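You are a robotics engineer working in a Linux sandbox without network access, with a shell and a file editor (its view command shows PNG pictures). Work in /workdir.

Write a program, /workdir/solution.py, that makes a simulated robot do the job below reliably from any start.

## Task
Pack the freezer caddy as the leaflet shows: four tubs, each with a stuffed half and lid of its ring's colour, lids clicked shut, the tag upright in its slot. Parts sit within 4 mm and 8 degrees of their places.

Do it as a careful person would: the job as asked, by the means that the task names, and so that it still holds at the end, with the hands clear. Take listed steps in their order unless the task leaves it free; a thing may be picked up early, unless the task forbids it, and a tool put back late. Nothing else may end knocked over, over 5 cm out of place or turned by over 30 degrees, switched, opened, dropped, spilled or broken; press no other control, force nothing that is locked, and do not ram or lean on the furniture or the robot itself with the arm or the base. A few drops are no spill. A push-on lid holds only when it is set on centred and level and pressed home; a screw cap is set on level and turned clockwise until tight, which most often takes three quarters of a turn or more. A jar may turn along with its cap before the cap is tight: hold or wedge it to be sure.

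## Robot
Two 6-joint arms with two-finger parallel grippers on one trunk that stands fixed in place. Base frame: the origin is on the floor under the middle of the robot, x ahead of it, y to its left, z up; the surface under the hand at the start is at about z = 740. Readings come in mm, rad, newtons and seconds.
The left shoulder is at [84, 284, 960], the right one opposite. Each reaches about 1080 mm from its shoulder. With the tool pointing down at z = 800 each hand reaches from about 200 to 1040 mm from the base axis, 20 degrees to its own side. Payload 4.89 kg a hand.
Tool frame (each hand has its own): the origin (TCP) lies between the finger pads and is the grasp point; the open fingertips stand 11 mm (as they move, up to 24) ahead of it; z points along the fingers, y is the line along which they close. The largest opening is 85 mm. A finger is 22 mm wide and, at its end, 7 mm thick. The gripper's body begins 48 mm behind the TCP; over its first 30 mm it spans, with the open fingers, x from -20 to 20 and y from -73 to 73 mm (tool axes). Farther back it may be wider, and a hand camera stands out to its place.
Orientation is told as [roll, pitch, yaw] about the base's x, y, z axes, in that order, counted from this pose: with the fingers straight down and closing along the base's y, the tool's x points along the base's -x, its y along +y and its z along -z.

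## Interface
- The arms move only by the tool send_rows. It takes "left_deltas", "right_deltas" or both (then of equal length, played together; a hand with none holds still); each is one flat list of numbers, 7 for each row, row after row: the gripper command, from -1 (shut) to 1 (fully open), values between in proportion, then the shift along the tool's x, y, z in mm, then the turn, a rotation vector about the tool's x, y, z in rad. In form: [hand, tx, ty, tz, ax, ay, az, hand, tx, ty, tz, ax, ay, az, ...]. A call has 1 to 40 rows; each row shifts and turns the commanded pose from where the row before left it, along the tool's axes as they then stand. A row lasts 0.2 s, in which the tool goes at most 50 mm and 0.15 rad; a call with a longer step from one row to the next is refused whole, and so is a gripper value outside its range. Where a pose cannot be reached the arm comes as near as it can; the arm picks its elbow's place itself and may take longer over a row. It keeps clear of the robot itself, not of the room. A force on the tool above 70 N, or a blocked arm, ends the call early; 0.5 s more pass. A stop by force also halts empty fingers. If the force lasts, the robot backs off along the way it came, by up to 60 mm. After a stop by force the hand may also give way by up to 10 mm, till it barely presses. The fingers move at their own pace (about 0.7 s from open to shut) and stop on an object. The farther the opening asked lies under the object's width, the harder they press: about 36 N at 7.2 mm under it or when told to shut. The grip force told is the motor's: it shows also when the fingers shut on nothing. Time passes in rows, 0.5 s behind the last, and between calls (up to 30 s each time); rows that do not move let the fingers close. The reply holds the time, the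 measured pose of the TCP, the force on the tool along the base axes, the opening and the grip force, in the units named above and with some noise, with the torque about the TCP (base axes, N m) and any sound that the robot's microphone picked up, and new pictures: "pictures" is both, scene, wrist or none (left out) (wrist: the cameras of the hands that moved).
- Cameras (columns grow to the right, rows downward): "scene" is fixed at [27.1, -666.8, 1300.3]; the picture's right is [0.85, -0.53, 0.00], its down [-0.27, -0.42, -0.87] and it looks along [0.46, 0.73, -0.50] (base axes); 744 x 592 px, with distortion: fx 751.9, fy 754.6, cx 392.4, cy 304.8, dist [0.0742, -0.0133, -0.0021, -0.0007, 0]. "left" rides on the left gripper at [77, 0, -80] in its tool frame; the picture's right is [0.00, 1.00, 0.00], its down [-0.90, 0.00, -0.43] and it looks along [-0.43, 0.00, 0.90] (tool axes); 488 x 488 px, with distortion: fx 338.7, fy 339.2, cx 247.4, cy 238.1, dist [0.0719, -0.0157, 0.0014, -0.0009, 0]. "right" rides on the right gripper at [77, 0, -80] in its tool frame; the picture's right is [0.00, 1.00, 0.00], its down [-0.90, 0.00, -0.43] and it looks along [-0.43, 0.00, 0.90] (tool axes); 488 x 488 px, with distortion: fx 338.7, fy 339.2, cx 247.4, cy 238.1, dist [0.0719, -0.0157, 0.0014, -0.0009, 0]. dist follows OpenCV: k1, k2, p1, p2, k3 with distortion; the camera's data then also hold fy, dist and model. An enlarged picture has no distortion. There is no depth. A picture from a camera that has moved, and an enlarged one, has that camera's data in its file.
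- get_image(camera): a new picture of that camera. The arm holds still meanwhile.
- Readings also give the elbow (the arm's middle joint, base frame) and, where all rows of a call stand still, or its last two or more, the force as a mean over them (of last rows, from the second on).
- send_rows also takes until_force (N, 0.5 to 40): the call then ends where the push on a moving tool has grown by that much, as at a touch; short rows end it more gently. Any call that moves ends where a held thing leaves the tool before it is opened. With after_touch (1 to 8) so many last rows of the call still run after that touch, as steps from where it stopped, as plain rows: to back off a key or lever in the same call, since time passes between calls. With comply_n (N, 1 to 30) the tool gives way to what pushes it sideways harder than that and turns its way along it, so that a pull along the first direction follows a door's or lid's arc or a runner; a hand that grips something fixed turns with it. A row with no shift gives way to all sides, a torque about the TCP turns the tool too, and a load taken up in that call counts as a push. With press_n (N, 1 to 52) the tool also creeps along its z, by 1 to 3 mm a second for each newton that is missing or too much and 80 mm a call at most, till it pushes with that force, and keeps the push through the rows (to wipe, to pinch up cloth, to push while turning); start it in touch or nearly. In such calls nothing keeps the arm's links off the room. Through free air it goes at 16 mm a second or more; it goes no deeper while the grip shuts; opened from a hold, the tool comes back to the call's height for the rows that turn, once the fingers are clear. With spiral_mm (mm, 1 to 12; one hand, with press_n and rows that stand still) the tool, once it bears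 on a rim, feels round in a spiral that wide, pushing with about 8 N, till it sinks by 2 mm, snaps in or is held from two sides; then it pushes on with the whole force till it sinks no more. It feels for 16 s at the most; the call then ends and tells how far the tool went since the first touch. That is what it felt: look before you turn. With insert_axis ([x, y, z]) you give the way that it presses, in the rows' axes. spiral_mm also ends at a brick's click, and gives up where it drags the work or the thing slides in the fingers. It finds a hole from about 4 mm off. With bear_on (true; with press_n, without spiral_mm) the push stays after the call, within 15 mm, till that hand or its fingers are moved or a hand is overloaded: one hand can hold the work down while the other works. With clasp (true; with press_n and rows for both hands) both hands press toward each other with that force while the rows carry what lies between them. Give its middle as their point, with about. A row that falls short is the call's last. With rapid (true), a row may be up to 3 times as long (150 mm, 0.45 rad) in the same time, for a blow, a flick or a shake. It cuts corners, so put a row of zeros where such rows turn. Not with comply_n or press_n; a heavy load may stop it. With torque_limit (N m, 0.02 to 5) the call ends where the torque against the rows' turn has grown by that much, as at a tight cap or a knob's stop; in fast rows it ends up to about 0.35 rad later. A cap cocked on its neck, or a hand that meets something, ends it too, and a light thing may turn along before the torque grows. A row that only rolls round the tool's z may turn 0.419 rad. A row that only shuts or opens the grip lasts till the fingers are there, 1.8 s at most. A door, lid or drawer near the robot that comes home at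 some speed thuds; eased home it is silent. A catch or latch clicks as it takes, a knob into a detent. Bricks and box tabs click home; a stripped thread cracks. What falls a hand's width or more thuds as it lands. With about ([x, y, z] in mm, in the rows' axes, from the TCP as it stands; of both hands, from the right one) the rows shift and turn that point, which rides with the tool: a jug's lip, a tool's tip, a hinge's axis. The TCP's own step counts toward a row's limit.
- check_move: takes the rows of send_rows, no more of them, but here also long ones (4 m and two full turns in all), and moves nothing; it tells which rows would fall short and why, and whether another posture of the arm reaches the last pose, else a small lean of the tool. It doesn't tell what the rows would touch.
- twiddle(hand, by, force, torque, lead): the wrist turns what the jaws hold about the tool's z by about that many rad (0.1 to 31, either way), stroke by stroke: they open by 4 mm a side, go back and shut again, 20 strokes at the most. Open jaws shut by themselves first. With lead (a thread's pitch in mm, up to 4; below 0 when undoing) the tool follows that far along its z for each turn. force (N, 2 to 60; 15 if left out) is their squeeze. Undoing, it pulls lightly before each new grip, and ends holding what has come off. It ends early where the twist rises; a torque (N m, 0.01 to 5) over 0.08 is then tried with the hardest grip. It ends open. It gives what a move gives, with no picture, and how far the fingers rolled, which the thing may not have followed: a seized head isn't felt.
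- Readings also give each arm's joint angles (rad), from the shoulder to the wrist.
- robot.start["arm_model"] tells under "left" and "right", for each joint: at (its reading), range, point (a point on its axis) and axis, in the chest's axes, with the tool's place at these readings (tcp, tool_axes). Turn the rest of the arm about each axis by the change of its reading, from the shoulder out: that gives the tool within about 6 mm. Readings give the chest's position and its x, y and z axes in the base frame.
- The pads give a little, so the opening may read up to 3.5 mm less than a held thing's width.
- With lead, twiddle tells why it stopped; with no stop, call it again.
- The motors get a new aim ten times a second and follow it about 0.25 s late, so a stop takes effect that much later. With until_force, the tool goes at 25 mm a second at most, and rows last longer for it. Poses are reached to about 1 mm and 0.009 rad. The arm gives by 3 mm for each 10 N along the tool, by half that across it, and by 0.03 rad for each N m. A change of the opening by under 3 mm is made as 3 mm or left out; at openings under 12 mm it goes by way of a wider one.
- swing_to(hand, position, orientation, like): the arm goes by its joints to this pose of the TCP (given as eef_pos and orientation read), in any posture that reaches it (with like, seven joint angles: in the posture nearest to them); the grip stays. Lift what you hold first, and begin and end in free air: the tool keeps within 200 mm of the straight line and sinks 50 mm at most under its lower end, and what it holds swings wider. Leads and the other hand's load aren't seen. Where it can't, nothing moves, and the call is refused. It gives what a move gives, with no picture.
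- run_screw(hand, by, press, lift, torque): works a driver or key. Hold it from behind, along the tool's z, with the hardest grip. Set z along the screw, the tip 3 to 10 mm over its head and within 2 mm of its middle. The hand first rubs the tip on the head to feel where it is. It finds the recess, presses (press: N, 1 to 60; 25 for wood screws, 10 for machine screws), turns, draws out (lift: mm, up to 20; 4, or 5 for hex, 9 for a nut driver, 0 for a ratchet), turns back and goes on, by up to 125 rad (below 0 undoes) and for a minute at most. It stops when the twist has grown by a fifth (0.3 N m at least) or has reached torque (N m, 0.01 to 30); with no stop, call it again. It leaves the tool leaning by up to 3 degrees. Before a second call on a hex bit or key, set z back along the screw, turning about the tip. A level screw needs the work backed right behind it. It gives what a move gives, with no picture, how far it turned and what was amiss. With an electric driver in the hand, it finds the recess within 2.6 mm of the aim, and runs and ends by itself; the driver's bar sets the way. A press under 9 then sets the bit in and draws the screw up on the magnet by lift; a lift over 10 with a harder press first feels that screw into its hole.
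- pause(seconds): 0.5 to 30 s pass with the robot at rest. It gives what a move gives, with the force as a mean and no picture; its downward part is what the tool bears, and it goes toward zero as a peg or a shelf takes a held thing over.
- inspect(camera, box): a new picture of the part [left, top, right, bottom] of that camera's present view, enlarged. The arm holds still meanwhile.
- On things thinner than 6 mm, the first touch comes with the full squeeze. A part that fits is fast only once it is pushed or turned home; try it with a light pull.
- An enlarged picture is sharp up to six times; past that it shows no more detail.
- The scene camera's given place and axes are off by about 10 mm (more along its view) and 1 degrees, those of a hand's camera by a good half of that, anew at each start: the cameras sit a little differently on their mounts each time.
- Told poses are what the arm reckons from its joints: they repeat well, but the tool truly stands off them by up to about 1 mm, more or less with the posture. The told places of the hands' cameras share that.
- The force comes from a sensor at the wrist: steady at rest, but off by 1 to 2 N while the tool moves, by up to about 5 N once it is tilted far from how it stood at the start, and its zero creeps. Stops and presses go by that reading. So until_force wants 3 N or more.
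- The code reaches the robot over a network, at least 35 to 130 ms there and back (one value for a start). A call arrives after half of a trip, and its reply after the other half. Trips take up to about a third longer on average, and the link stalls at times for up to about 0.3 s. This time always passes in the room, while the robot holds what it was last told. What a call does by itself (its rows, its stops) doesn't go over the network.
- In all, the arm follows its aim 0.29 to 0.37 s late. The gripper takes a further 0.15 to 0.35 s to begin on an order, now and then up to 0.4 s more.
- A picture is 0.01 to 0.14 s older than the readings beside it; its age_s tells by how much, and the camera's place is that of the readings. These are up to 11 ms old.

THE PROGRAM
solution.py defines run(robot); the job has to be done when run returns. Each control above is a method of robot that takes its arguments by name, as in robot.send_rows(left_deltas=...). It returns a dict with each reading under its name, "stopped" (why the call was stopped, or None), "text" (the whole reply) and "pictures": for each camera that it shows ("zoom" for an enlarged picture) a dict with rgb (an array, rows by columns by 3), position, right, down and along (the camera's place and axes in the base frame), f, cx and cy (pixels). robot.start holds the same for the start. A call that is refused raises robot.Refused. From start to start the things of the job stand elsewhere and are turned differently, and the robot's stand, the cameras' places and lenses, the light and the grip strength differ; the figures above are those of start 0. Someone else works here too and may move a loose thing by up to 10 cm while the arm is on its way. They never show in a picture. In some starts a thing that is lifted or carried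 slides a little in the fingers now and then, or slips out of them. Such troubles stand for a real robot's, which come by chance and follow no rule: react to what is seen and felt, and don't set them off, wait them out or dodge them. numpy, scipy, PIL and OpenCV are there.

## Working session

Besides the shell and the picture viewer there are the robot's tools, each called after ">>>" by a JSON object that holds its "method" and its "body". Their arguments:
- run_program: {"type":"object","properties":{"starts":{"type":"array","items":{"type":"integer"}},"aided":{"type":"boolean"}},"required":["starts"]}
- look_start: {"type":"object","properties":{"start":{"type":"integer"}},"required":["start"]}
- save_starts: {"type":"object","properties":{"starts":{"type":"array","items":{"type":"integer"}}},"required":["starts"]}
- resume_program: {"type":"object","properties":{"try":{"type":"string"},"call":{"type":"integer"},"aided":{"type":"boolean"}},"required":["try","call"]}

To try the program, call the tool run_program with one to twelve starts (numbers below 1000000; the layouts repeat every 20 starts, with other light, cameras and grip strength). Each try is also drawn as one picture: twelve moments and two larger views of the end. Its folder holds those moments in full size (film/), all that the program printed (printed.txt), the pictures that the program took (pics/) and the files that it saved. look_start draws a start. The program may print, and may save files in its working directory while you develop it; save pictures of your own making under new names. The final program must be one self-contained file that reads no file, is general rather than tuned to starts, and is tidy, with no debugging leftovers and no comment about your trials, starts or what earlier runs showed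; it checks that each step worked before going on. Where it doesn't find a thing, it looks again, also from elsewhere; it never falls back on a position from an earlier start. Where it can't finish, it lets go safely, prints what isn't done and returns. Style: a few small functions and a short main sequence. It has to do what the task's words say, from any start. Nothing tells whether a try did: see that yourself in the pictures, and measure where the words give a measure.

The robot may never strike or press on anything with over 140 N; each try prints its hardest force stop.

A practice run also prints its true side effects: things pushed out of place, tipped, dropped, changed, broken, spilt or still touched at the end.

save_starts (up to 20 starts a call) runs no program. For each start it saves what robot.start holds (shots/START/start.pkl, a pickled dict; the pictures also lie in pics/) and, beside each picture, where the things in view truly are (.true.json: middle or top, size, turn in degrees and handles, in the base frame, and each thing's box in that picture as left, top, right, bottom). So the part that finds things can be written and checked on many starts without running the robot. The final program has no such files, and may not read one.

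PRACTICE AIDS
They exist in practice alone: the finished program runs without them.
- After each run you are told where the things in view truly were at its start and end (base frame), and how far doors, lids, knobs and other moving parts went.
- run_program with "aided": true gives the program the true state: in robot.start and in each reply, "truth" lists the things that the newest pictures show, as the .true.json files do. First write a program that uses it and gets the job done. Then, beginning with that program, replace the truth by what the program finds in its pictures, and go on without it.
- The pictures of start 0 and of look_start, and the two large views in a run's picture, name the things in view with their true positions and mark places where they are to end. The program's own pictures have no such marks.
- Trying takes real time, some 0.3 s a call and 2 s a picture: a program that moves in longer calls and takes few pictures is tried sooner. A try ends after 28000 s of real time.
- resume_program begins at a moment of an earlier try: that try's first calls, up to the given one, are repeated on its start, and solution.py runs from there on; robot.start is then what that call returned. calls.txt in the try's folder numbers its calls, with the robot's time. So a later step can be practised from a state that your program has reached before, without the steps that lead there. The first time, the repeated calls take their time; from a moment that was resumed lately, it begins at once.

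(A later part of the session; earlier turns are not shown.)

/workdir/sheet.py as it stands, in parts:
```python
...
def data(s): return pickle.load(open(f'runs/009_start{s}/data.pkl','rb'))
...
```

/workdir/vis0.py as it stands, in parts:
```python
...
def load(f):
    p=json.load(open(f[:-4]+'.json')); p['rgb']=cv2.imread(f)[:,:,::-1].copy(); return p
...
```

>>> {"method": "run_program", "body": {"starts": [35,200,202,204,213,215,216,217,218,223,227,235]}}

```text
start 35: the program ran to its end; ended at 528 s after 387 calls; force stops 0; side effects: none; picture: runs/016_start35/film.png
truly, at the start (base frame, mm): freezer caddy middle [544.0, 32.0, 753.0], turned -88.0 degrees; freezer tub middle [605.0, 413.0, 770.0], turned -80.0 degrees; red stuffed half middle [382.0, 391.0, 763.0], turned 18.0 degrees; freezer tub middle [626.0, 291.0, 770.0], turned -80.0 degrees; orange stuffed half middle [422.0, -186.0, 763.0], turned -5.0 degrees; freezer tub middle [487.0, 392.0, 770.0], turned -80.0 degrees; orange stuffed half middle [408.0, 237.0, 763.0], turned 1.0 degrees; freezer tub middle [508.0, 270.0, 770.0], turned -80.0 degrees; red stuffed half middle [417.0, -362.0, 763.0], turned -21.0 degrees; freezer tag middle [427.0, -260.0, 772.0], turned 1.0 degrees; red tub lid middle [646.0, -194.0, 759.0], turned -89.0 degrees; orange tub lid middle [526.0, -196.0, 759.0], turned -89.0 degrees; orange tub lid middle [529.0, -320.0, 759.0], turned -89.0 degrees; red tub lid middle [649.0, -318.0, 759.0], turned -89.0 degrees; grey lid tray middle [539.0, -258.0, 749.0], turned -89.0 degrees; blue tub tray middle [509.0, 333.0, 746.0], turned -80.0 degrees
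truly, at the end (base frame, mm): freezer caddy middle [545.0, 32.0, 753.0], turned -88.0 degrees; freezer tub middle [507.0, -24.0, 771.0], turned -82.0 degrees; red stuffed half middle [612.0, 90.0, 768.0], turned -89.0 degrees; freezer tub middle [503.0, 87.0, 771.0], turned -66.0 degrees; freezer tub middle [612.0, 90.0, 771.0], turned -78.0 degrees; orange stuffed half middle [617.0, -21.0, 768.0], turned -88.0 degrees; freezer tub middle [616.0, -20.0, 771.0], turned -82.0 degrees; freezer tag middle [434.0, 29.0, 776.0], turned 92.0 degrees; red tub lid middle [612.0, 90.0, 805.0], turned -88.0 degrees; orange tub lid middle [616.0, -20.0, 805.0], turned -89.0 degrees; orange tub lid middle [503.0, 87.0, 805.0], turned -89.0 degrees; red tub lid middle [507.0, -24.0, 805.0], turned -89.0 degrees
The caddy is packed.

start 200: the program ran to its end; ended at 519 s after 415 calls; force stops 0; side effects: none; picture: runs/016_start200/film.png
truly, at the start (base frame, mm): freezer caddy middle [489.0, 126.0, 753.0], turned 93.0 degrees; freezer tub middle [592.0, 522.0, 770.0], turned -120.0 degrees; red stuffed half middle [356.0, 530.0, 763.0], turned 3.0 degrees; freezer tub middle [585.0, 370.0, 770.0], turned 160.0 degrees; orange stuffed half middle [378.0, -106.0, 763.0], turned -4.0 degrees; freezer tub middle [458.0, 506.0, 770.0], turned -95.0 degrees; orange stuffed half middle [343.0, 375.0, 763.0], turned -14.0 degrees; freezer tub middle [448.0, 382.0, 770.0], turned -95.0 degrees; red stuffed half middle [364.0, -260.0, 763.0], turned 72.0 degrees; freezer tag middle [385.0, -180.0, 772.0], turned 2.0 degrees; red tub lid middle [602.0, -109.0, 759.0], turned -88.0 degrees; orange tub lid middle [482.0, -114.0, 759.0], turned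 -88.0 degrees; orange tub lid middle [487.0, -238.0, 759.0], turned -88.0 degrees; red tub lid middle [607.0, -233.0, 759.0], turned -88.0 degrees; grey lid tray middle [497.0, -175.0, 749.0], turned -88.0 degrees; blue tub tray middle [465.0, 443.0, 746.0], turned -95.0 degrees
truly, at the end (base frame, mm): freezer caddy middle [489.0, 126.0, 753.0], turned 93.0 degrees; freezer tub middle [532.0, 73.0, 771.0], turned -120.0 degrees; red stuffed half middle [425.0, 70.0, 768.0], turned -86.0 degrees; freezer tub middle [526.0, 183.0, 771.0], turned 161.0 degrees; orange stuffed half middle [532.0, 74.0, 768.0], turned 94.0 degrees; freezer tub middle [425.0, 69.0, 771.0], turned -67.0 degrees; orange stuffed half middle [420.0, 178.0, 768.0], turned -87.0 degrees; freezer tub middle [420.0, 178.0, 771.0], turned -93.0 degrees; red stuffed half middle [526.0, 184.0, 768.0], turned 95.0 degrees; freezer tag middle [600.0, 132.0, 776.0], turned 92.0 degrees; red tub lid middle [526.0, 183.0, 805.0], turned -88.0 degrees; orange tub lid middle [420.0, 178.0, 805.0], turned -84.0 degrees; orange tub lid middle [532.0, 73.0, 805.0], turned -88.0 degrees; red tub lid middle [425.0, 69.0, 805.0], turned -88.0 degrees; blue tub tray middle [465.0, 443.0, 746.0], turned -95.0 degrees; grey lid tray middle [497.0, -175.0, 749.0], turned -88.0 degrees
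Missed the lid; looking again.
The caddy is packed.

start 202: the program ran to its end; ended at 545 s after 405 calls; force stops 0; side effects: none; picture: runs/016_start202/film.png
truly, at the start (base frame, mm): freezer caddy middle [486.0, 124.0, 753.0], turned -91.0 degrees; freezer tub middle [556.0, 533.0, 770.0], turned -83.0 degrees; red stuffed half middle [332.0, 520.0, 763.0], turned 15.0 degrees; freezer tub middle [572.0, 410.0, 770.0], turned -83.0 degrees; orange stuffed half middle [380.0, -114.0, 763.0], turned -5.0 degrees; freezer tub middle [437.0, 517.0, 770.0], turned -83.0 degrees; orange stuffed half middle [352.0, 365.0, 763.0], turned -2.0 degrees; freezer tub middle [453.0, 394.0, 770.0], turned -83.0 degrees; red stuffed half middle [382.0, -263.0, 763.0], turned 6.0 degrees; freezer tag middle [385.0, -188.0, 772.0], turned 1.0 degrees; red tub lid middle [604.0, -123.0, 759.0], turned -89.0 degrees; orange tub lid middle [484.0, -125.0, 759.0], turned -89.0 degrees; orange tub lid middle [486.0, -249.0, 759.0], turned -89.0 degrees; red tub lid middle [606.0, -247.0, 759.0], turned -89.0 degrees; grey lid tray middle [497.0, -187.0, 749.0], turned -89.0 degrees; freezer leaflet middle [768.0, 189.0, 873.0], turned -93.0 degrees
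truly, at the end (base frame, mm): freezer caddy middle [486.0, 124.0, 753.0], turned -91.0 degrees; freezer tub middle [448.0, 181.0, 771.0], turned -82.0 degrees; red stuffed half middle [555.0, 180.0, 768.0], turned -91.0 degrees; freezer tub middle [447.0, 70.0, 771.0], turned -85.0 degrees; freezer tub middle [554.0, 180.0, 771.0], turned -83.0 degrees; orange stuffed half middle [556.0, 69.0, 768.0], turned -90.0 degrees; freezer tub middle [555.0, 69.0, 771.0], turned -85.0 degrees; freezer tag middle [375.0, 126.0, 776.0], turned 89.0 degrees; red tub lid middle [447.0, 70.0, 805.0], turned -89.0 degrees; orange tub lid middle [555.0, 69.0, 805.0], turned -89.0 degrees; orange tub lid middle [448.0, 181.0, 805.0], turned -89.0 degrees; red tub lid middle [554.0, 180.0, 805.0], turned -89.0 degrees; grey lid tray middle [497.0, -187.0, 749.0], turned -89.0 degrees; blue tub tray middle [457.0, 457.0, 746.0], turned -83.0 degrees
Missed the half; looking again.
The caddy is packed.

start 204: the program ran to its end; ended at 527 s after 407 calls; force stops 0; side effects: none; picture: runs/016_start204/film.png
truly, at the start (base frame, mm): freezer caddy middle [454.0, 24.0, 753.0], turned -86.0 degrees; freezer tub middle [512.0, 400.0, 770.0], turned -83.0 degrees; red stuffed half middle [287.0, 391.0, 763.0], turned 15.0 degrees; freezer tub middle [526.0, 277.0, 770.0], turned -83.0 degrees; orange stuffed half middle [325.0, -202.0, 763.0], turned -2.0 degrees; freezer tub middle [392.0, 386.0, 770.0], turned -83.0 degrees; orange stuffed half middle [305.0, 236.0, 763.0], turned -2.0 degrees; freezer tub middle [406.0, 263.0, 770.0], turned -83.0 degrees; red stuffed half middle [312.0, -328.0, 763.0], turned 171.0 degrees; freezer tag middle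 [334.0, -276.0, 772.0], turned 4.0 degrees; red tub lid middle [550.0, -201.0, 759.0], turned -86.0 degrees; orange tub lid middle [430.0, -208.0, 759.0], turned -86.0 degrees; orange tub lid middle [438.0, -332.0, 759.0], turned -86.0 degrees; red tub lid middle [558.0, -324.0, 759.0], turned -86.0 degrees; freezer leaflet middle [744.0, 76.0, 873.0], turned -84.0 degrees; grey lid tray middle [446.0, -269.0, 749.0], turned -86.0 degrees
truly, at the end (base frame, mm): freezer caddy middle [454.0, 24.0, 753.0], turned -86.0 degrees; freezer tub middle [410.0, 75.0, 771.0], turned -84.0 degrees; red stuffed half middle [518.0, 86.0, 768.0], turned 95.0 degrees; freezer tub middle [419.0, -33.0, 771.0], turned -86.0 degrees; freezer tub middle [519.0, 85.0, 771.0], turned -81.0 degrees; orange stuffed half middle [411.0, 73.0, 768.0], turned -84.0 degrees; freezer tub middle [526.0, -26.0, 771.0], turned -85.0 degrees; freezer tag middle [343.0, 17.0, 776.0], turned 95.0 degrees; red tub lid middle [419.0, -33.0, 805.0], turned -86.0 degrees; orange tub lid middle [526.0, -26.0, 805.0], turned -86.0 degrees; orange tub lid middle [410.0, 75.0, 805.0], turned -86.0 degrees; red tub lid middle [519.0, 85.0, 805.0], turned -86.0 degrees
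Missed the half; looking again.
The caddy is packed.

start 213: the program ran to its end; ended at 551 s after 402 calls; force stops 0; side effects: none; picture: runs/016_start213/film.png
truly, at the start (base frame, mm): freezer caddy middle [517.0, 56.0, 753.0], turned -89.0 degrees; freezer tub middle [636.0, 407.0, 770.0], turned -90.0 degrees; red stuffed half middle [411.0, 422.0, 763.0], turned 8.0 degrees; freezer tub middle [636.0, 283.0, 770.0], turned -90.0 degrees; orange stuffed half middle [425.0, -203.0, 763.0], turned -2.0 degrees; freezer tub middle [516.0, 407.0, 770.0], turned -90.0 degrees; orange stuffed half middle [412.0, 266.0, 763.0], turned -9.0 degrees; freezer tub middle [516.0, 283.0, 770.0], turned -90.0 degrees; red stuffed half middle [415.0, -368.0, 763.0], turned 98.0 degrees; freezer tag middle [434.0, -276.0, 772.0], turned 4.0 degrees; red tub lid middle [650.0, -201.0, 759.0], turned -86.0 degrees; orange tub lid middle [530.0, -208.0, 759.0], turned -86.0 degrees; orange tub lid middle [538.0, -332.0, 759.0], turned -86.0 degrees; red tub lid middle [658.0, -324.0, 759.0], turned -86.0 degrees; grey lid tray middle [546.0, -269.0, 749.0], turned -86.0 degrees; freezer leaflet middle [850.0, 9.0, 873.0], turned -86.0 degrees
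truly, at the end (base frame, mm): freezer caddy middle [517.0, 56.0, 753.0], turned -89.0 degrees; freezer tub middle [479.0, 0.0, 771.0], turned -90.0 degrees; red stuffed half middle [584.0, 112.0, 768.0], turned -89.0 degrees; freezer tub middle [476.0, 109.0, 771.0], turned -56.0 degrees; orange stuffed half middle [476.0, 109.0, 768.0], turned 90.0 degrees; freezer tub middle [586.0, 2.0, 771.0], turned -91.0 degrees; orange stuffed half middle [585.0, 0.0, 768.0], turned -88.0 degrees; freezer tub middle [584.0, 112.0, 771.0], turned -62.0 degrees; red stuffed half middle [479.0, 0.0, 768.0], turned -88.0 degrees; freezer tag middle [406.0, 55.0, 776.0], turned 91.0 degrees; red tub lid middle [479.0, 0.0, 805.0], turned -86.0 degrees; orange tub lid middle [586.0, 2.0, 805.0], turned -86.0 degrees; orange tub lid middle [476.0, 109.0, 805.0], turned -86.0 degrees; red tub lid middle [584.0, 112.0, 805.0], turned -86.0 degrees; grey lid tray middle [546.0, -269.0, 749.0], turned -86.0 degrees
Missed the half; looking again.
The caddy is packed.

start 215: the program ran to its end; ended at 547 s after 378 calls; force stops 0; side effects: none; picture: runs/016_start215/film.png
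truly, at the start (base frame, mm): freezer caddy middle [544.0, 32.0, 753.0], turned -88.0 degrees; freezer tub middle [605.0, 413.0, 770.0], turned -80.0 degrees; red stuffed half middle [382.0, 391.0, 763.0], turned 18.0 degrees; freezer tub middle [626.0, 291.0, 770.0], turned -80.0 degrees; orange stuffed half middle [422.0, -186.0, 763.0], turned -5.0 degrees; freezer tub middle [487.0, 392.0, 770.0], turned -80.0 degrees; orange stuffed half middle [408.0, 237.0, 763.0], turned 1.0 degrees; freezer tub middle [508.0, 270.0, 770.0], turned -80.0 degrees; red stuffed half middle [417.0, -362.0, 763.0], turned -21.0 degrees; freezer tag middle [427.0, -260.0, 772.0], turned 1.0 degrees; red tub lid middle [646.0, -194.0, 759.0], turned -89.0 degrees; orange tub lid middle [526.0, -196.0, 759.0], turned -89.0 degrees; orange tub lid middle [529.0, -320.0, 759.0], turned -89.0 degrees; red tub lid middle [649.0, -318.0, 759.0], turned -89.0 degrees; grey lid tray middle [539.0, -258.0, 749.0], turned -89.0 degrees; blue tub tray middle [509.0, 333.0, 746.0], turned -80.0 degrees
truly, at the end (base frame, mm): freezer caddy middle [545.0, 32.0, 753.0], turned -88.0 degrees; freezer tub middle [503.0, 85.0, 771.0], turned -79.0 degrees; red stuffed half middle [611.0, 88.0, 768.0], turned -88.0 degrees; freezer tub middle [507.0, -25.0, 771.0], turned -81.0 degrees; freezer tub middle [610.0, 89.0, 771.0], turned -79.0 degrees; freezer tub middle [616.0, -22.0, 771.0], turned -83.0 degrees; freezer tag middle [433.0, 29.0, 776.0], turned 92.0 degrees; red tub lid middle [507.0, -25.0, 805.0], turned -89.0 degrees; orange tub lid middle [616.0, -22.0, 805.0], turned -89.0 degrees; orange tub lid middle [503.0, 85.0, 805.0], turned -88.0 degrees; red tub lid middle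 [610.0, 89.0, 805.0], turned -89.0 degrees
The caddy is packed.

start 216: the program ran to its end; ended at 524 s after 403 calls; force stops 0; side effects: none; picture: runs/016_start216/film.png
truly, at the start (base frame, mm): freezer caddy middle [480.0, 18.0, 753.0], turned -92.0 degrees; freezer tub middle [567.0, 382.0, 770.0], turned -87.0 degrees; red stuffed half middle [342.0, 385.0, 763.0], turned 11.0 degrees; freezer tub middle [574.0, 259.0, 770.0], turned -87.0 degrees; orange stuffed half middle [354.0, -222.0, 763.0], turned 1.0 degrees; freezer tub middle [447.0, 375.0, 770.0], turned -87.0 degrees; orange stuffed half middle [351.0, 229.0, 763.0], turned -6.0 degrees; freezer tub middle [454.0, 251.0, 770.0], turned -87.0 degrees; red stuffed half middle [344.0, -367.0, 763.0], turned -99.0 degrees; freezer tag middle [366.0, -295.0, 772.0], turned 7.0 degrees; red tub lid middle [578.0, -208.0, 759.0], turned -83.0 degrees; orange tub lid middle [459.0, -222.0, 759.0], turned -83.0 degrees; orange tub lid middle [473.0, -345.0, 759.0], turned -83.0 degrees; red tub lid middle [592.0, -331.0, 759.0], turned -83.0 degrees; blue tub tray middle [462.0, 314.0, 746.0], turned -87.0 degrees; freezer leaflet middle [788.0, -1.0, 873.0], turned -86.0 degrees
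truly, at the end (base frame, mm): freezer caddy middle [480.0, 18.0, 753.0], turned -91.0 degrees; freezer tub middle [439.0, -36.0, 771.0], turned -88.0 degrees; red stuffed half middle [551.0, 71.0, 768.0], turned -93.0 degrees; freezer tub middle [441.0, 73.0, 771.0], turned -56.0 degrees; freezer tub middle [547.0, -39.0, 771.0], turned -88.0 degrees; orange stuffed half middle [546.0, -39.0, 768.0], turned -91.0 degrees; freezer tub middle [551.0, 71.0, 771.0], turned -56.0 degrees; red stuffed half middle [439.0, -35.0, 768.0], turned -93.0 degrees; freezer tag middle [369.0, 21.0, 776.0], turned 88.0 degrees; red tub lid middle [439.0, -36.0, 805.0], turned -84.0 degrees; orange tub lid middle [547.0, -39.0, 805.0], turned -83.0 degrees; orange tub lid middle [441.0, 73.0, 805.0], turned -84.0 degrees; red tub lid middle [551.0, 71.0, 805.0], turned -83.0 degrees
The half is not in its place yet; trying again.
The caddy is packed.

start 217: the program ran to its end; ended at 549 s after 425 calls; force stops 0; side effects: none; picture: runs/016_start217/film.png
truly, at the start (base frame, mm): freezer caddy middle [504.0, 90.0, 753.0], turned -86.0 degrees; freezer tub middle [596.0, 459.0, 770.0], turned -84.0 degrees; red stuffed half middle [371.0, 453.0, 763.0], turned 14.0 degrees; freezer tub middle [616.0, 347.0, 770.0], turned -3.0 degrees; orange stuffed half middle [426.0, -159.0, 763.0], turned -3.0 degrees; freezer tub middle [477.0, 447.0, 770.0], turned -84.0 degrees; orange stuffed half middle [387.0, 298.0, 763.0], turned -3.0 degrees; freezer tub middle [489.0, 324.0, 770.0], turned -84.0 degrees; red stuffed half middle [433.0, -307.0, 763.0], turned 8.0 degrees; freezer tag middle [433.0, -233.0, 772.0], turned 3.0 degrees; red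 tub lid middle [650.0, -161.0, 759.0], turned -87.0 degrees; orange tub lid middle [530.0, -167.0, 759.0], turned -87.0 degrees; orange tub lid middle [536.0, -291.0, 759.0], turned -87.0 degrees; red tub lid middle [656.0, -285.0, 759.0], turned -87.0 degrees; freezer leaflet middle [814.0, 152.0, 873.0], turned -97.0 degrees; grey lid tray middle [545.0, -228.0, 749.0], turned -87.0 degrees
truly, at the end (base frame, mm): freezer caddy middle [504.0, 90.0, 753.0], turned -86.0 degrees; freezer tub middle [461.0, 141.0, 771.0], turned -85.0 degrees; red stuffed half middle [566.0, 149.0, 768.0], turned -87.0 degrees; freezer tub middle [467.0, 31.0, 771.0], turned -3.0 degrees; freezer tub middle [567.0, 149.0, 771.0], turned -84.0 degrees; freezer tub middle [576.0, 39.0, 771.0], turned -85.0 degrees; freezer tag middle [394.0, 83.0, 776.0], turned 94.0 degrees; red tub lid middle [467.0, 31.0, 805.0], turned -87.0 degrees; orange tub lid middle [461.0, 141.0, 805.0], turned -87.0 degrees; orange tub lid middle [576.0, 39.0, 805.0], turned -87.0 degrees; red tub lid middle [567.0, 149.0, 805.0], turned -88.0 degrees; grey lid tray middle [545.0, -228.0, 749.0], turned -87.0 degrees
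Missed the half; looking again.
Missed the half; looking again.
The caddy is packed.

start 218: the program ran to its end; ended at 514 s after 383 calls; force stops 0; side effects: none; picture: runs/016_start218/film.png
truly, at the start (base frame, mm): freezer caddy middle [418.0, 55.0, 753.0], turned -92.0 degrees; freezer tub middle [537.0, 414.0, 770.0], turned -95.0 degrees; red stuffed half middle [315.0, 451.0, 763.0], turned 3.0 degrees; freezer tub middle [525.0, 291.0, 770.0], turned -95.0 degrees; orange stuffed half middle [325.0, -215.0, 763.0], turned -3.0 degrees; freezer tub middle [417.0, 425.0, 770.0], turned -95.0 degrees; orange stuffed half middle [300.0, 296.0, 763.0], turned -14.0 degrees; freezer tub middle [406.0, 302.0, 770.0], turned -95.0 degrees; red stuffed half middle [332.0, -363.0, 763.0], turned 8.0 degrees; freezer tag middle [332.0, -289.0, 772.0], turned 3.0 degrees; red tub lid middle [549.0, -216.0, 759.0], turned -87.0 degrees; orange tub lid middle [429.0, -222.0, 759.0], turned -87.0 degrees; orange tub lid middle [435.0, -346.0, 759.0], turned -87.0 degrees; red tub lid middle [555.0, -340.0, 759.0], turned -87.0 degrees; grey lid tray middle [444.0, -283.0, 749.0], turned -87.0 degrees; freezer leaflet middle [738.0, 17.0, 873.0], turned -87.0 degrees
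truly, at the end (base frame, mm): freezer caddy middle [418.0, 55.0, 753.0], turned -92.0 degrees; freezer tub middle [380.0, 111.0, 771.0], turned -97.0 degrees; red stuffed half middle [487.0, 107.0, 768.0], turned 89.0 degrees; freezer tub middle [375.0, 0.0, 771.0], turned -94.0 degrees; orange stuffed half middle [484.0, -2.0, 768.0], turned 89.0 degrees; freezer tub middle [484.0, -2.0, 771.0], turned -97.0 degrees; orange stuffed half middle [380.0, 111.0, 768.0], turned -92.0 degrees; freezer tub middle [487.0, 107.0, 771.0], turned -67.0 degrees; red stuffed half middle [375.0, 0.0, 768.0], turned 89.0 degrees; freezer tag middle [307.0, 59.0, 776.0], turned 88.0 degrees; red tub lid middle [375.0, 0.0, 805.0], turned -83.0 degrees; orange tub lid middle [484.0, -2.0, 805.0], turned -87.0 degrees; orange tub lid middle [380.0, 111.0, 805.0], turned -87.0 degrees; red tub lid middle [487.0, 107.0, 805.0], turned -87.0 degrees; grey lid tray middle [444.0, -283.0, 749.0], turned -87.0 degrees; blue tub tray middle [423.0, 362.0, 746.0], turned -95.0 degrees
The caddy is packed.

start 223: the program ran to its end; ended at 614 s after 470 calls; force stops 0; side effects: none; picture: runs/016_start223/film.png
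truly, at the start (base frame, mm): freezer caddy middle [604.0, 124.0, 753.0], turned 94.0 degrees; freezer tub middle [650.0, 509.0, 770.0], turned -81.0 degrees; red stuffed half middle [427.0, 489.0, 763.0], turned 17.0 degrees; freezer tub middle [670.0, 387.0, 770.0], turned -81.0 degrees; orange stuffed half middle [471.0, -114.0, 763.0], turned -1.0 degrees; freezer tub middle [532.0, 490.0, 770.0], turned -81.0 degrees; orange stuffed half middle [452.0, 335.0, 763.0], turned 0.0 degrees; freezer tub middle [552.0, 367.0, 770.0], turned -81.0 degrees; red stuffed half middle [483.0, -261.0, 763.0], turned 10.0 degrees; freezer tag middle [481.0, -187.0, 772.0], turned 5.0 degrees; red tub lid middle [695.0, -106.0, 759.0], turned -85.0 degrees; orange tub lid middle [575.0, -117.0, 759.0], turned -85.0 degrees; orange tub lid middle [586.0, -240.0, 759.0], turned -85.0 degrees; red tub lid middle [706.0, -230.0, 759.0], turned -85.0 degrees; blue tub tray middle [554.0, 431.0, 746.0], turned -81.0 degrees; grey lid tray middle [593.0, -177.0, 749.0], turned -85.0 degrees
truly, at the end (base frame, mm): freezer caddy middle [604.0, 123.0, 753.0], turned 93.0 degrees; freezer tub middle [647.0, 70.0, 771.0], turned -67.0 degrees; freezer tub middle [642.0, 179.0, 771.0], turned -79.0 degrees; freezer tub middle [540.0, 63.0, 771.0], turned -68.0 degrees; orange stuffed half middle [534.0, 173.0, 768.0], turned -87.0 degrees; freezer tub middle [534.0, 173.0, 771.0], turned -80.0 degrees; freezer tag middle [715.0, 127.0, 785.0], turned 94.0 degrees; red tub lid middle [642.0, 179.0, 805.0], turned -85.0 degrees; orange tub lid middle [534.0, 173.0, 805.0], turned -82.0 degrees; orange tub lid middle [647.0, 70.0, 805.0], turned -85.0 degrees; red tub lid middle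 [540.0, 63.0, 805.0], turned -85.0 degrees; grey lid tray middle [593.0, -177.0, 749.0], turned -85.0 degrees
The tag did not go home; trying again.
The tag did not go home; trying again.
The tag did not go home; trying again.
The tag did not go home; trying again.
The tag did not go home; trying again.
The tag did not go home; trying again.
The tag did not go home; trying again.
The tag is not in its place yet; trying again.
The caddy is packed.

start 227: the program ran to its end; ended at 534 s after 425 calls; force stops 0; side effects: none; picture: runs/016_start227/film.png
truly, at the start (base frame, mm): freezer caddy middle [516.0, 223.0, 753.0], turned -93.0 degrees; freezer tub middle [642.0, 562.0, 770.0], turned -93.0 degrees; red stuffed half middle [419.0, 590.0, 763.0], turned 5.0 degrees; freezer tub middle [635.0, 438.0, 770.0], turned -93.0 degrees; orange stuffed half middle [429.0, -60.0, 763.0], turned -5.0 degrees; freezer tub middle [522.0, 568.0, 770.0], turned -93.0 degrees; orange stuffed half middle [411.0, 434.0, 763.0], turned -12.0 degrees; freezer tub middle [516.0, 445.0, 770.0], turned -93.0 degrees; red stuffed half middle [406.0, -229.0, 763.0], turned 88.0 degrees; freezer tag middle [434.0, -134.0, 772.0], turned 1.0 degrees; red tub lid middle [654.0, -69.0, 759.0], turned -89.0 degrees; orange tub lid middle [534.0, -71.0, 759.0], turned -89.0 degrees; orange tub lid middle [535.0, -195.0, 759.0], turned -89.0 degrees; red tub lid middle [655.0, -193.0, 759.0], turned -89.0 degrees; blue tub tray middle [531.0, 506.0, 746.0], turned -93.0 degrees; grey lid tray middle [546.0, -133.0, 749.0], turned -89.0 degrees
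truly, at the end (base frame, mm): freezer caddy middle [516.0, 223.0, 753.0], turned -93.0 degrees; freezer tub middle [474.0, 169.0, 771.0], turned -93.0 degrees; red stuffed half middle [586.0, 271.0, 768.0], turned -94.0 degrees; freezer tub middle [480.0, 278.0, 771.0], turned -64.0 degrees; freezer tub middle [581.0, 162.0, 771.0], turned -94.0 degrees; freezer tub middle [586.0, 272.0, 771.0], turned -65.0 degrees; freezer tag middle [404.0, 229.0, 776.0], turned 87.0 degrees; orange tub lid middle [581.0, 162.0, 805.0], turned -90.0 degrees; red tub lid middle [474.0, 169.0, 805.0], turned -89.0 degrees; grey lid tray middle [546.0, -133.0, 749.0], turned -89.0 degrees
The half is not in its place yet; trying again.
The caddy is packed.

start 235: the program ran to its end; ended at 532 s after 392 calls; force stops 0; side effects: none; picture: runs/016_start235/film.png
truly, at the start (base frame, mm): freezer caddy middle [544.0, 32.0, 753.0], turned -88.0 degrees; freezer tub middle [605.0, 413.0, 770.0], turned -80.0 degrees; red stuffed half middle [382.0, 391.0, 763.0], turned 18.0 degrees; freezer tub middle [626.0, 291.0, 770.0], turned -80.0 degrees; orange stuffed half middle [422.0, -186.0, 763.0], turned -5.0 degrees; freezer tub middle [487.0, 392.0, 770.0], turned -80.0 degrees; orange stuffed half middle [408.0, 237.0, 763.0], turned 1.0 degrees; freezer tub middle [508.0, 270.0, 770.0], turned -80.0 degrees; red stuffed half middle [417.0, -362.0, 763.0], turned -21.0 degrees; freezer tag middle [427.0, -260.0, 772.0], turned 1.0 degrees; red tub lid middle [646.0, -194.0, 759.0], turned -89.0 degrees; orange tub lid middle [526.0, -196.0, 759.0], turned -89.0 degrees; orange tub lid middle [529.0, -320.0, 759.0], turned -89.0 degrees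; red tub lid middle [649.0, -318.0, 759.0], turned -89.0 degrees; blue tub tray middle [509.0, 333.0, 746.0], turned -80.0 degrees; grey lid tray middle [539.0, -258.0, 749.0], turned -89.0 degrees
truly, at the end (base frame, mm): freezer caddy middle [545.0, 32.0, 753.0], turned -88.0 degrees; freezer tub middle [506.0, -25.0, 771.0], turned -81.0 degrees; red stuffed half middle [612.0, 89.0, 768.0], turned -88.0 degrees; freezer tub middle [502.0, 86.0, 771.0], turned -65.0 degrees; orange stuffed half middle [502.0, 86.0, 768.0], turned 93.0 degrees; freezer tub middle [612.0, 89.0, 771.0], turned -79.0 degrees; orange stuffed half middle [616.0, -22.0, 768.0], turned -88.0 degrees; freezer tub middle [616.0, -21.0, 771.0], turned -83.0 degrees; red stuffed half middle [506.0, -24.0, 768.0], turned 92.0 degrees; freezer tag middle [434.0, 29.0, 776.0], turned 92.0 degrees; red tub lid middle [612.0, 89.0, 805.0], turned -88.0 degrees; orange tub lid middle [616.0, -21.0, 805.0], turned -89.0 degrees; orange tub lid middle [502.0, 86.0, 805.0], turned -89.0 degrees; red tub lid middle [506.0, -25.0, 805.0], turned -89.0 degrees
Missed the half; looking again.
The caddy is packed.
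```

```bash
cd /workdir && sed -n 26,140p runs/016_start223/log.txt | cut -c1-150 | grep -v "rise<\|line_up<" | sed -E "s/\['stopped in row.*/STOP/"
```

```text
r 57.5 find<take [508.5, -205.0, 1121.5] [-0.002, -0.004, 0.0] e [-1.0, 1.4, 1.5] F [-0.5, 0.0, 0.0] op 85.1 0.1 
    FIT 12 find<take tag [480.8, -186.6, 800.0] 5.1 d [-0.5, -0.6, 0.0] -0.9 q 0.97
r 60.4 pick<take [479.4, -187.0, 865.7] [0.0, 0.004, 0.086] e [-1.4, -0.4, -0.3] F [0.3, 0.5, -0.2] op 25.3 0.1 
    FIT 13 pick<take tag [480.4, -186.3, 800.0] 4.7 d [-0.4, 0.2, 0.0] -0.4 q 0.91
r 61.6 pick<take [480.8, -186.9, 836.1] [0.0, 0.004, 0.086] e [0.4, -0.6, 0.1] F [0.0, 0.3, 1.0] op 25.3 0.1 
r 62.7 pick<take [480.7, -185.9, 836.1] [0.0, -0.005, 0.077] e [0.3, 0.4, 0.1] F [0.2, 0.2, 0.5] op 25.3 0.1 
r 65.2 lower<pick [480.6, -185.7, 801.0] [0.0, -0.005, 0.077] e [-0.1, 0.2, 0.0] F [-0.3, 0.0, -0.1] op 25.3 0.1 
    FIT 14 pick<take tag [479.3, -186.1, 800.0] 3.1 d [-1.1, 0.2, 0.0] -1.6 q 0.35
r 67.0 grip<pick [480.6, -185.8, 801.0] [0.0, -0.005, 0.077] e [0.0, -0.1, 0.0] F [-0.4, -0.3, 0.5] op 2.9 38.0 
r 69.1 pick<take [480.1, -186.0, 865.6] [0.0, -0.005, 0.077] e [-0.5, -0.2, -0.4] F [0.0, 0.1, -0.1] op 2.9 39.0 
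r 73.9 look_over<aim [709.7, 188.5, 903.7] [0.002, 0.003, 1.64] e [-0.7, 1.3, -1.3] F [-0.2, 0.3, 0.7] op 2.9 39.0 
    FIT 15 aim<deliver caddy [589.3, 123.6, 766.0] 94.0 d [-0.2, 0.0, 0.0] -0.0 q 1.0
r 77.9 lower<set_in [714.3, 132.7, 825.4] [-0.002, -0.007, 1.639] e [0.2, 0.2, 28.9] F [0.6, 0.4, 1.4] op 2.9 38.8 STOP
r 79.1 lower<set_in [714.4, 132.7, 825.4] [-0.002, -0.005, 1.639] e [0.1, 0.0, 28.9] F [1.0, -0.4, 2.0] op 2.9 38.8 STOP
>>> The tag did not go home; trying again.
r 82.1 look_over<aim [709.5, 187.8, 904.1] [0.002, 0.002, 1.65] e [-0.7, 0.6, -0.9] F [0.3, 0.1, 0.4] op 2.9 39.1 
    FIT 16 aim<deliver caddy [589.5, 123.8, 766.0] 94.0 d [0.2, 0.1, 0.0] 0.0 q 1.0
r 89.5 lower<set_in [714.7, 129.4, 826.1] [0.0, 0.0, 1.644] e [0.3, 0.1, 29.2] F [0.5, 0.2, 1.8] op 2.9 38.9 STOP
r 90.6 lower<set_in [715.0, 129.4, 826.1] [-0.002, -0.002, 1.644] e [0.3, 0.0, 29.2] F [0.0, 0.2, 1.8] op 2.9 39.2 STOP
>>> The tag did not go home; trying again.
r 93.6 look_over<aim [710.4, 188.5, 904.3] [0.002, 0.0, 1.646] e [0.1, 1.1, -0.7] F [-0.1, 0.0, 0.1] op 2.9 38.6 
    FIT 17 aim<deliver caddy [589.7, 122.3, 766.0] 93.5 d [0.2, -1.5, 0.0] -0.5 q 1.0
r 97.6 lower<set_in [715.2, 132.0, 826.2] [0.0, 0.002, 1.63] e [0.7, 0.0, 29.1] F [0.4, 0.1, 1.3] op 2.9 39.2 STOP
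r 98.7 lower<set_in [715.6, 132.1, 826.1] [-0.002, 0.002, 1.63] e [0.4, 0.1, 29.0] F [1.1, -0.7, 1.8] op 2.9 38.4 STOP
>>> The tag did not go home; trying again.
r 101.8 look_over<aim [710.8, 184.9, 905.3] [0.002, 0.002, 1.63] e [-0.3, 0.0, 0.3] F [0.3, -0.1, -0.3] op 2.9 38.8 
    FIT 18 aim<deliver caddy [589.7, 122.3, 766.0] 93.6 d [0.1, -0.0, 0.0] 0.1 q 1.0
r 108.9 lower<set_in [715.6, 128.0, 835.4] [-0.002, -0.012, 1.639] e [1.0, 1.0, 36.2] F [0.0, 0.6, 0.8] op 2.9 38.8 STOP
r 110.0 lower<set_in [715.5, 128.1, 835.4] [-0.002, -0.014, 1.639] e [-0.1, 0.1, 36.2] F [0.1, 1.1, 0.8] op 2.9 38.9 STOP
>>> The tag did not go home; trying again.
r 112.8 look_over<aim [710.8, 185.5, 904.6] [0.0, 0.004, 1.639] e [-0.2, 0.4, -0.4] F [0.0, 0.2, -0.1] op 2.9 38.9 
    FIT 19 aim<deliver caddy [589.8, 122.3, 766.0] 93.6 d [0.1, 0.0, 0.0] -0.0 q 1.0
r 116.7 lower<set_in [714.0, 135.2, 833.5] [-0.002, 0.004, 1.63] e [0.0, 0.4, 36.7] F [0.2, 1.1, 1.7] op 2.9 38.5 STOP
r 117.9 lower<set_in [714.0, 135.5, 833.0] [-0.002, 0.004, 1.63] e [0.0, 0.3, 36.2] F [0.1, 0.7, 1.6] op 2.9 38.7 STOP
>>> The tag did not go home; trying again.
r 120.7 look_over<aim [710.6, 184.9, 904.4] [0.007, -0.003, 1.639] e [-0.5, -0.2, -0.6] F [-0.2, 0.0, 0.1] op 2.9 38.5 
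    FIT 20 aim<deliver caddy [589.4, 122.3, 766.0] 93.6 d [-0.4, -0.0, 0.0] -0.0 q 1.0
r 125.5 lower<set_in [715.3, 122.6, 835.9] [0.002, 0.005, 1.632] e [0.2, 0.4, 38.5] F [0.4, 0.4, 0.6] op 2.9 38.6 STOP
r 126.7 lower<set_in [715.0, 122.8, 835.8] [0.002, 0.005, 1.632] e [-0.3, 0.2, 38.4] F [0.2, 0.2, 1.3] op 2.9 38.7 STOP
>>> The tag did not go home; trying again.
r 129.5 look_over<aim [710.5, 185.9, 905.3] [0.002, -0.003, 1.63] e [-0.2, 0.9, 0.3] F [-0.1, 0.3, 0.2] op 2.9 38.7 
    FIT 21 aim<deliver caddy [589.8, 122.3, 766.0] 93.6 d [0.4, 0.0, 0.0] -0.0 q 1.0
r 133.4 lower<set_in [714.0, 138.7, 829.8] [0.002, -0.007, 1.63] e [0.4, 0.9, 33.0] F [0.1, 0.9, 0.6] op 2.9 38.7 STOP
r 134.6 lower<set_in [714.4, 138.7, 829.7] [0.002, -0.007, 1.63] e [0.4, 0.0, 32.9] F [0.2, 1.0, 1.7] op 3.2 38.5 STOP
>>> The tag did not go home; trying again.
r 139.6 put_back<fill [481.5, -186.9, 905.0] [0.002, 0.002, 0.085] e [1.1, -0.6, 0.0] F [0.6, 0.7, 0.2] op 2.9 38.4 
r 140.9 put_back<fill [480.3, -187.0, 846.0] [-0.002, -0.005, 0.08] e [-0.1, -0.7, 0.0] F [0.4, 0.3, 1.1] op 2.9 38.1 
r 142.0 put_back<fill [480.2, -186.1, 845.9] [0.0, 0.005, 0.08] e [-0.2, 0.2, -0.1] F [0.3, 0.5, 0.6] op 2.9 38.8 
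r 143.9 lower<put_back [480.8, -186.0, 825.7] [0.0, 0.005, 0.082] e [0.6, 0.1, 34.7] F [0.2, 0.8, 1.2] op 2.9 39.1 STOP
r 145.6 grip<let_go [480.7, -186.0, 825.7] [0.0, 0.005, 0.08] e [-0.1, 0.0, 0.0] F [-0.2, 0.4, 0.2] op 19.9 0.0 
r 147.3 let_go<put_back [479.8, -185.8, 850.6] [0.0, 0.004, 0.08] e [-0.9, 0.2, -0.1] F [0.2, 0.8, 0.3] op 19.9 0.1 
r 153.0 look_over<examine [713.1, 141.5, 905.2] [-0.006, 0.005, 1.641] e [-0.8, 1.4, 0.2] F [-0.2, 0.3, 0.4] op 19.9 0.0 
    FIT 22 examine<fill tag [723.8, 124.4, 804.0] 93.3 d [9.2, -5.8, 0.0] -0.3 q 0.54
r 154.2 look_over<examine [711.3, 179.9, 905.5] [0.002, -0.005, 1.632] e [-0.1, -0.1, 0.5] F [0.1, 0.2, 0.7] op 19.9 0.0 
    FIT 23 examine<fill tag [716.0, 128.9, 804.0] 93.6 d [1.4, -1.2, 0.0] -0.0 q 0.28
>>> The tag is not in its place yet; trying again.
r 157.8 find<take [509.6, -207.7, 1120.6] [-0.002, 0.002, -0.002] e [-0.2, 0.0, 0.6] F [0.0, 1.0, 0.2] op 19.9 0.1 
    FIT 24 find<take tag [481.0, -186.3, 800.0] 4.4 d [-0.2, -0.4, 0.0] 2.4 q 0.78
r 160.7 pick<take [481.1, -185.5, 866.6] [0.002, -0.002, 0.077] e [0.1, 0.8, 0.6] F [0.4, 0.8, 0.6] op 24.9 0.2 
    FIT 25 pick<take tag [479.3, -185.7, 800.0] 4.2 d [-1.7, 0.6, 0.0] -0.2 q 0.9
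r 161.8 pick<take [479.0, -186.6, 835.5] [0.002, -0.002, 0.077] e [-0.3, -0.9, -0.5] F [0.1, 0.3, 0.6] op 24.9 0.1 
r 162.9 pick<take [480.1, -185.6, 836.7] [0.002, -0.002, 0.077] e [0.8, 0.1, 0.7] F [0.0, 0.7, 0.5] op 24.9 0.0 
r 164.1 pick<take [478.8, -185.4, 835.6] [-0.007, 0.009, 0.068] e [-0.5, 0.3, -0.4] F [0.3, 0.6, 0.4] op 24.9 0.0 
r 166.4 lower<pick [479.0, -185.5, 801.7] [-0.007, 0.009, 0.068] e [0.2, -0.1, 0.7] F [0.0, 0.1, 0.8] op 24.9 0.0 
    FIT 26 pick<take tag [477.3, -187.2, 800.0] 5.4 d [-2.0, -1.4, 0.0] 1.2 q 0.32
r 168.2 grip<pick [479.0, -185.8, 801.7] [-0.009, 0.009, 0.07] e [0.0, -0.3, 0.0] F [0.2, -1.2, 0.7] op 2.9 38.2 
r 170.3 pick<take [478.7, -185.9, 866.0] [-0.007, 0.009, 0.068] e [-0.3, -0.1, -0.7] F [0.3, 0.9, -0.1] op 2.9 38.7 
r 175.1 look_over<aim [711.2, 185.8, 906.4] [-0.002, -0.005, 1.632] e [0.1, 0.8, 1.4] F [0.0, 0.1, -0.3] op 2.9 38.8 
    FIT 27 aim<deliver caddy [589.7, 122.3, 766.0] 93.6 d [-0.1, 0.0, 0.0] -0.0 q 1.0
r 179.7 lower<set_in [714.5, 129.9, 812.3] [0.0, 0.007, 1.64] e [0.2, 0.0, 15.3] F [-0.4, 1.1, 1.6] op 2.9 38.3 STOP
r 180.9 lower<set_in [714.5, 130.1, 812.3] [0.0, 0.009, 1.64] e [0.0, 0.2, 15.3] F [0.0, 0.7, 1.5] op 2.9 38.2 STOP
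r 182.0 press<set_in [714.5, 130.4, 811.9] [-0.001, 0.014, 1.639] e [0.0, 0.3, 3.1] F [-0.8, 1.8, 7.5] op 2.9 38.8 
r 183.2 press<set_in [714.3, 130.5, 811.8] [-0.003, 0.016, 1.639] e [-0.2, 0.1, 3.4] F [-1.5, 3.3, 12.7] op 2.9 38.9 
r 184.3 press<set_in [714.3, 130.1, 812.3] [-0.002, 0.007, 1.64] e [0.0, -0.4, -5.0] F [0.2, 2.4, 3.2] op 2.9 38.5 
r 185.8 grip<let_go [714.5, 129.3, 810.2] [-0.002, 0.007, 1.64] e [0.2, -0.8, -2.1] F [0.1, 1.0, 0.5] op 19.9 0.0 
r 187.5 let_go<deliver [714.2, 129.8, 834.7] [-0.002, 0.007, 1.64] e [-0.3, 0.5, -0.5] F [0.0, 0.1, -0.3] op 19.9 0.2 
r 191.2 look_over<examine [714.4, 140.1, 905.1] [-0.002, -0.002, 1.632] e [0.6, 0.0, 0.1] F [0.2, 0.8, -0.1] op 19.9 0.0 
    FIT 28 examine<fill tag [714.1, 133.1, 804.0] 93.5 d [-0.3, 3.0, 0.0] -0.1 q 0.92
r 194.9 find<take [510.1, -207.6, 1120.2] [0.001, 0.004, -0.005] e [0.4, 0.1, 0.2] F [0.1, 0.8, 0.0] op 19.9 0.1 
```

View /workdir/runs/016_start227/film/11_534s.png

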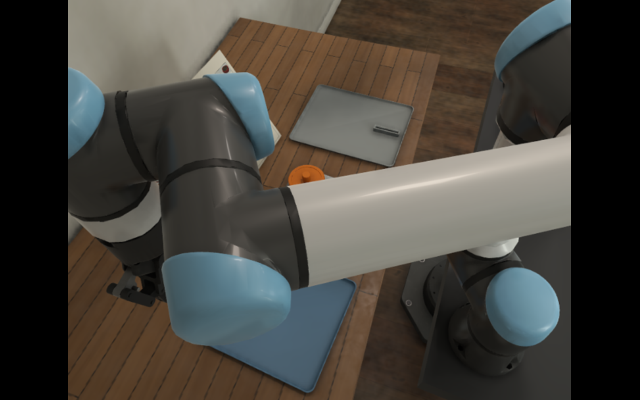

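```bash
cd /workdir && grep "review" runs/016_start227/log.txt | cut -c1-120; cat > v3.py <<'EOF'
import pickle, sys, numpy as np, cv2
D=pickle.load(open(f'runs/016_start223/data.pkl','rb'))
sel=[14,15,16,18,19,21,25,27,28]
ims=[cv2.putText(D[i]['pic']['rgb'].copy(),str(i),(5,25),0,0.8,(255,255,0),2) for i in sel]
cv2.imwrite('my/v3.png',np.vstack([np.hstack(ims[i:i+3]) for i in (0,3,6)])[...,::-1])
EOF
python3 v3.py
```

```text
    FIT 102 examine<review tag [404.2, 228.9, 804.0] 266.7 d [-0.0, 0.8, 0.0] -0.3 q 0.96
    FIT 103 examine<review lid [585.7, 271.9, 798.8] 266.9 d [-0.2, -1.5, 0.0] 0.0 q 0.84
    FIT 104 examine<review lid [581.2, 161.4, 798.8] 266.9 d [1.2, -2.2, 0.0] -0.0 q 0.87
    FIT 105 examine<review lid [479.3, 277.5, 798.8] 266.9 d [1.3, -1.7, 0.0] -0.0 q 0.64
    FIT 106 examine<review lid [473.3, 168.0, 798.8] 266.9 d [1.1, -1.4, 0.0] -0.0 q 0.69
```

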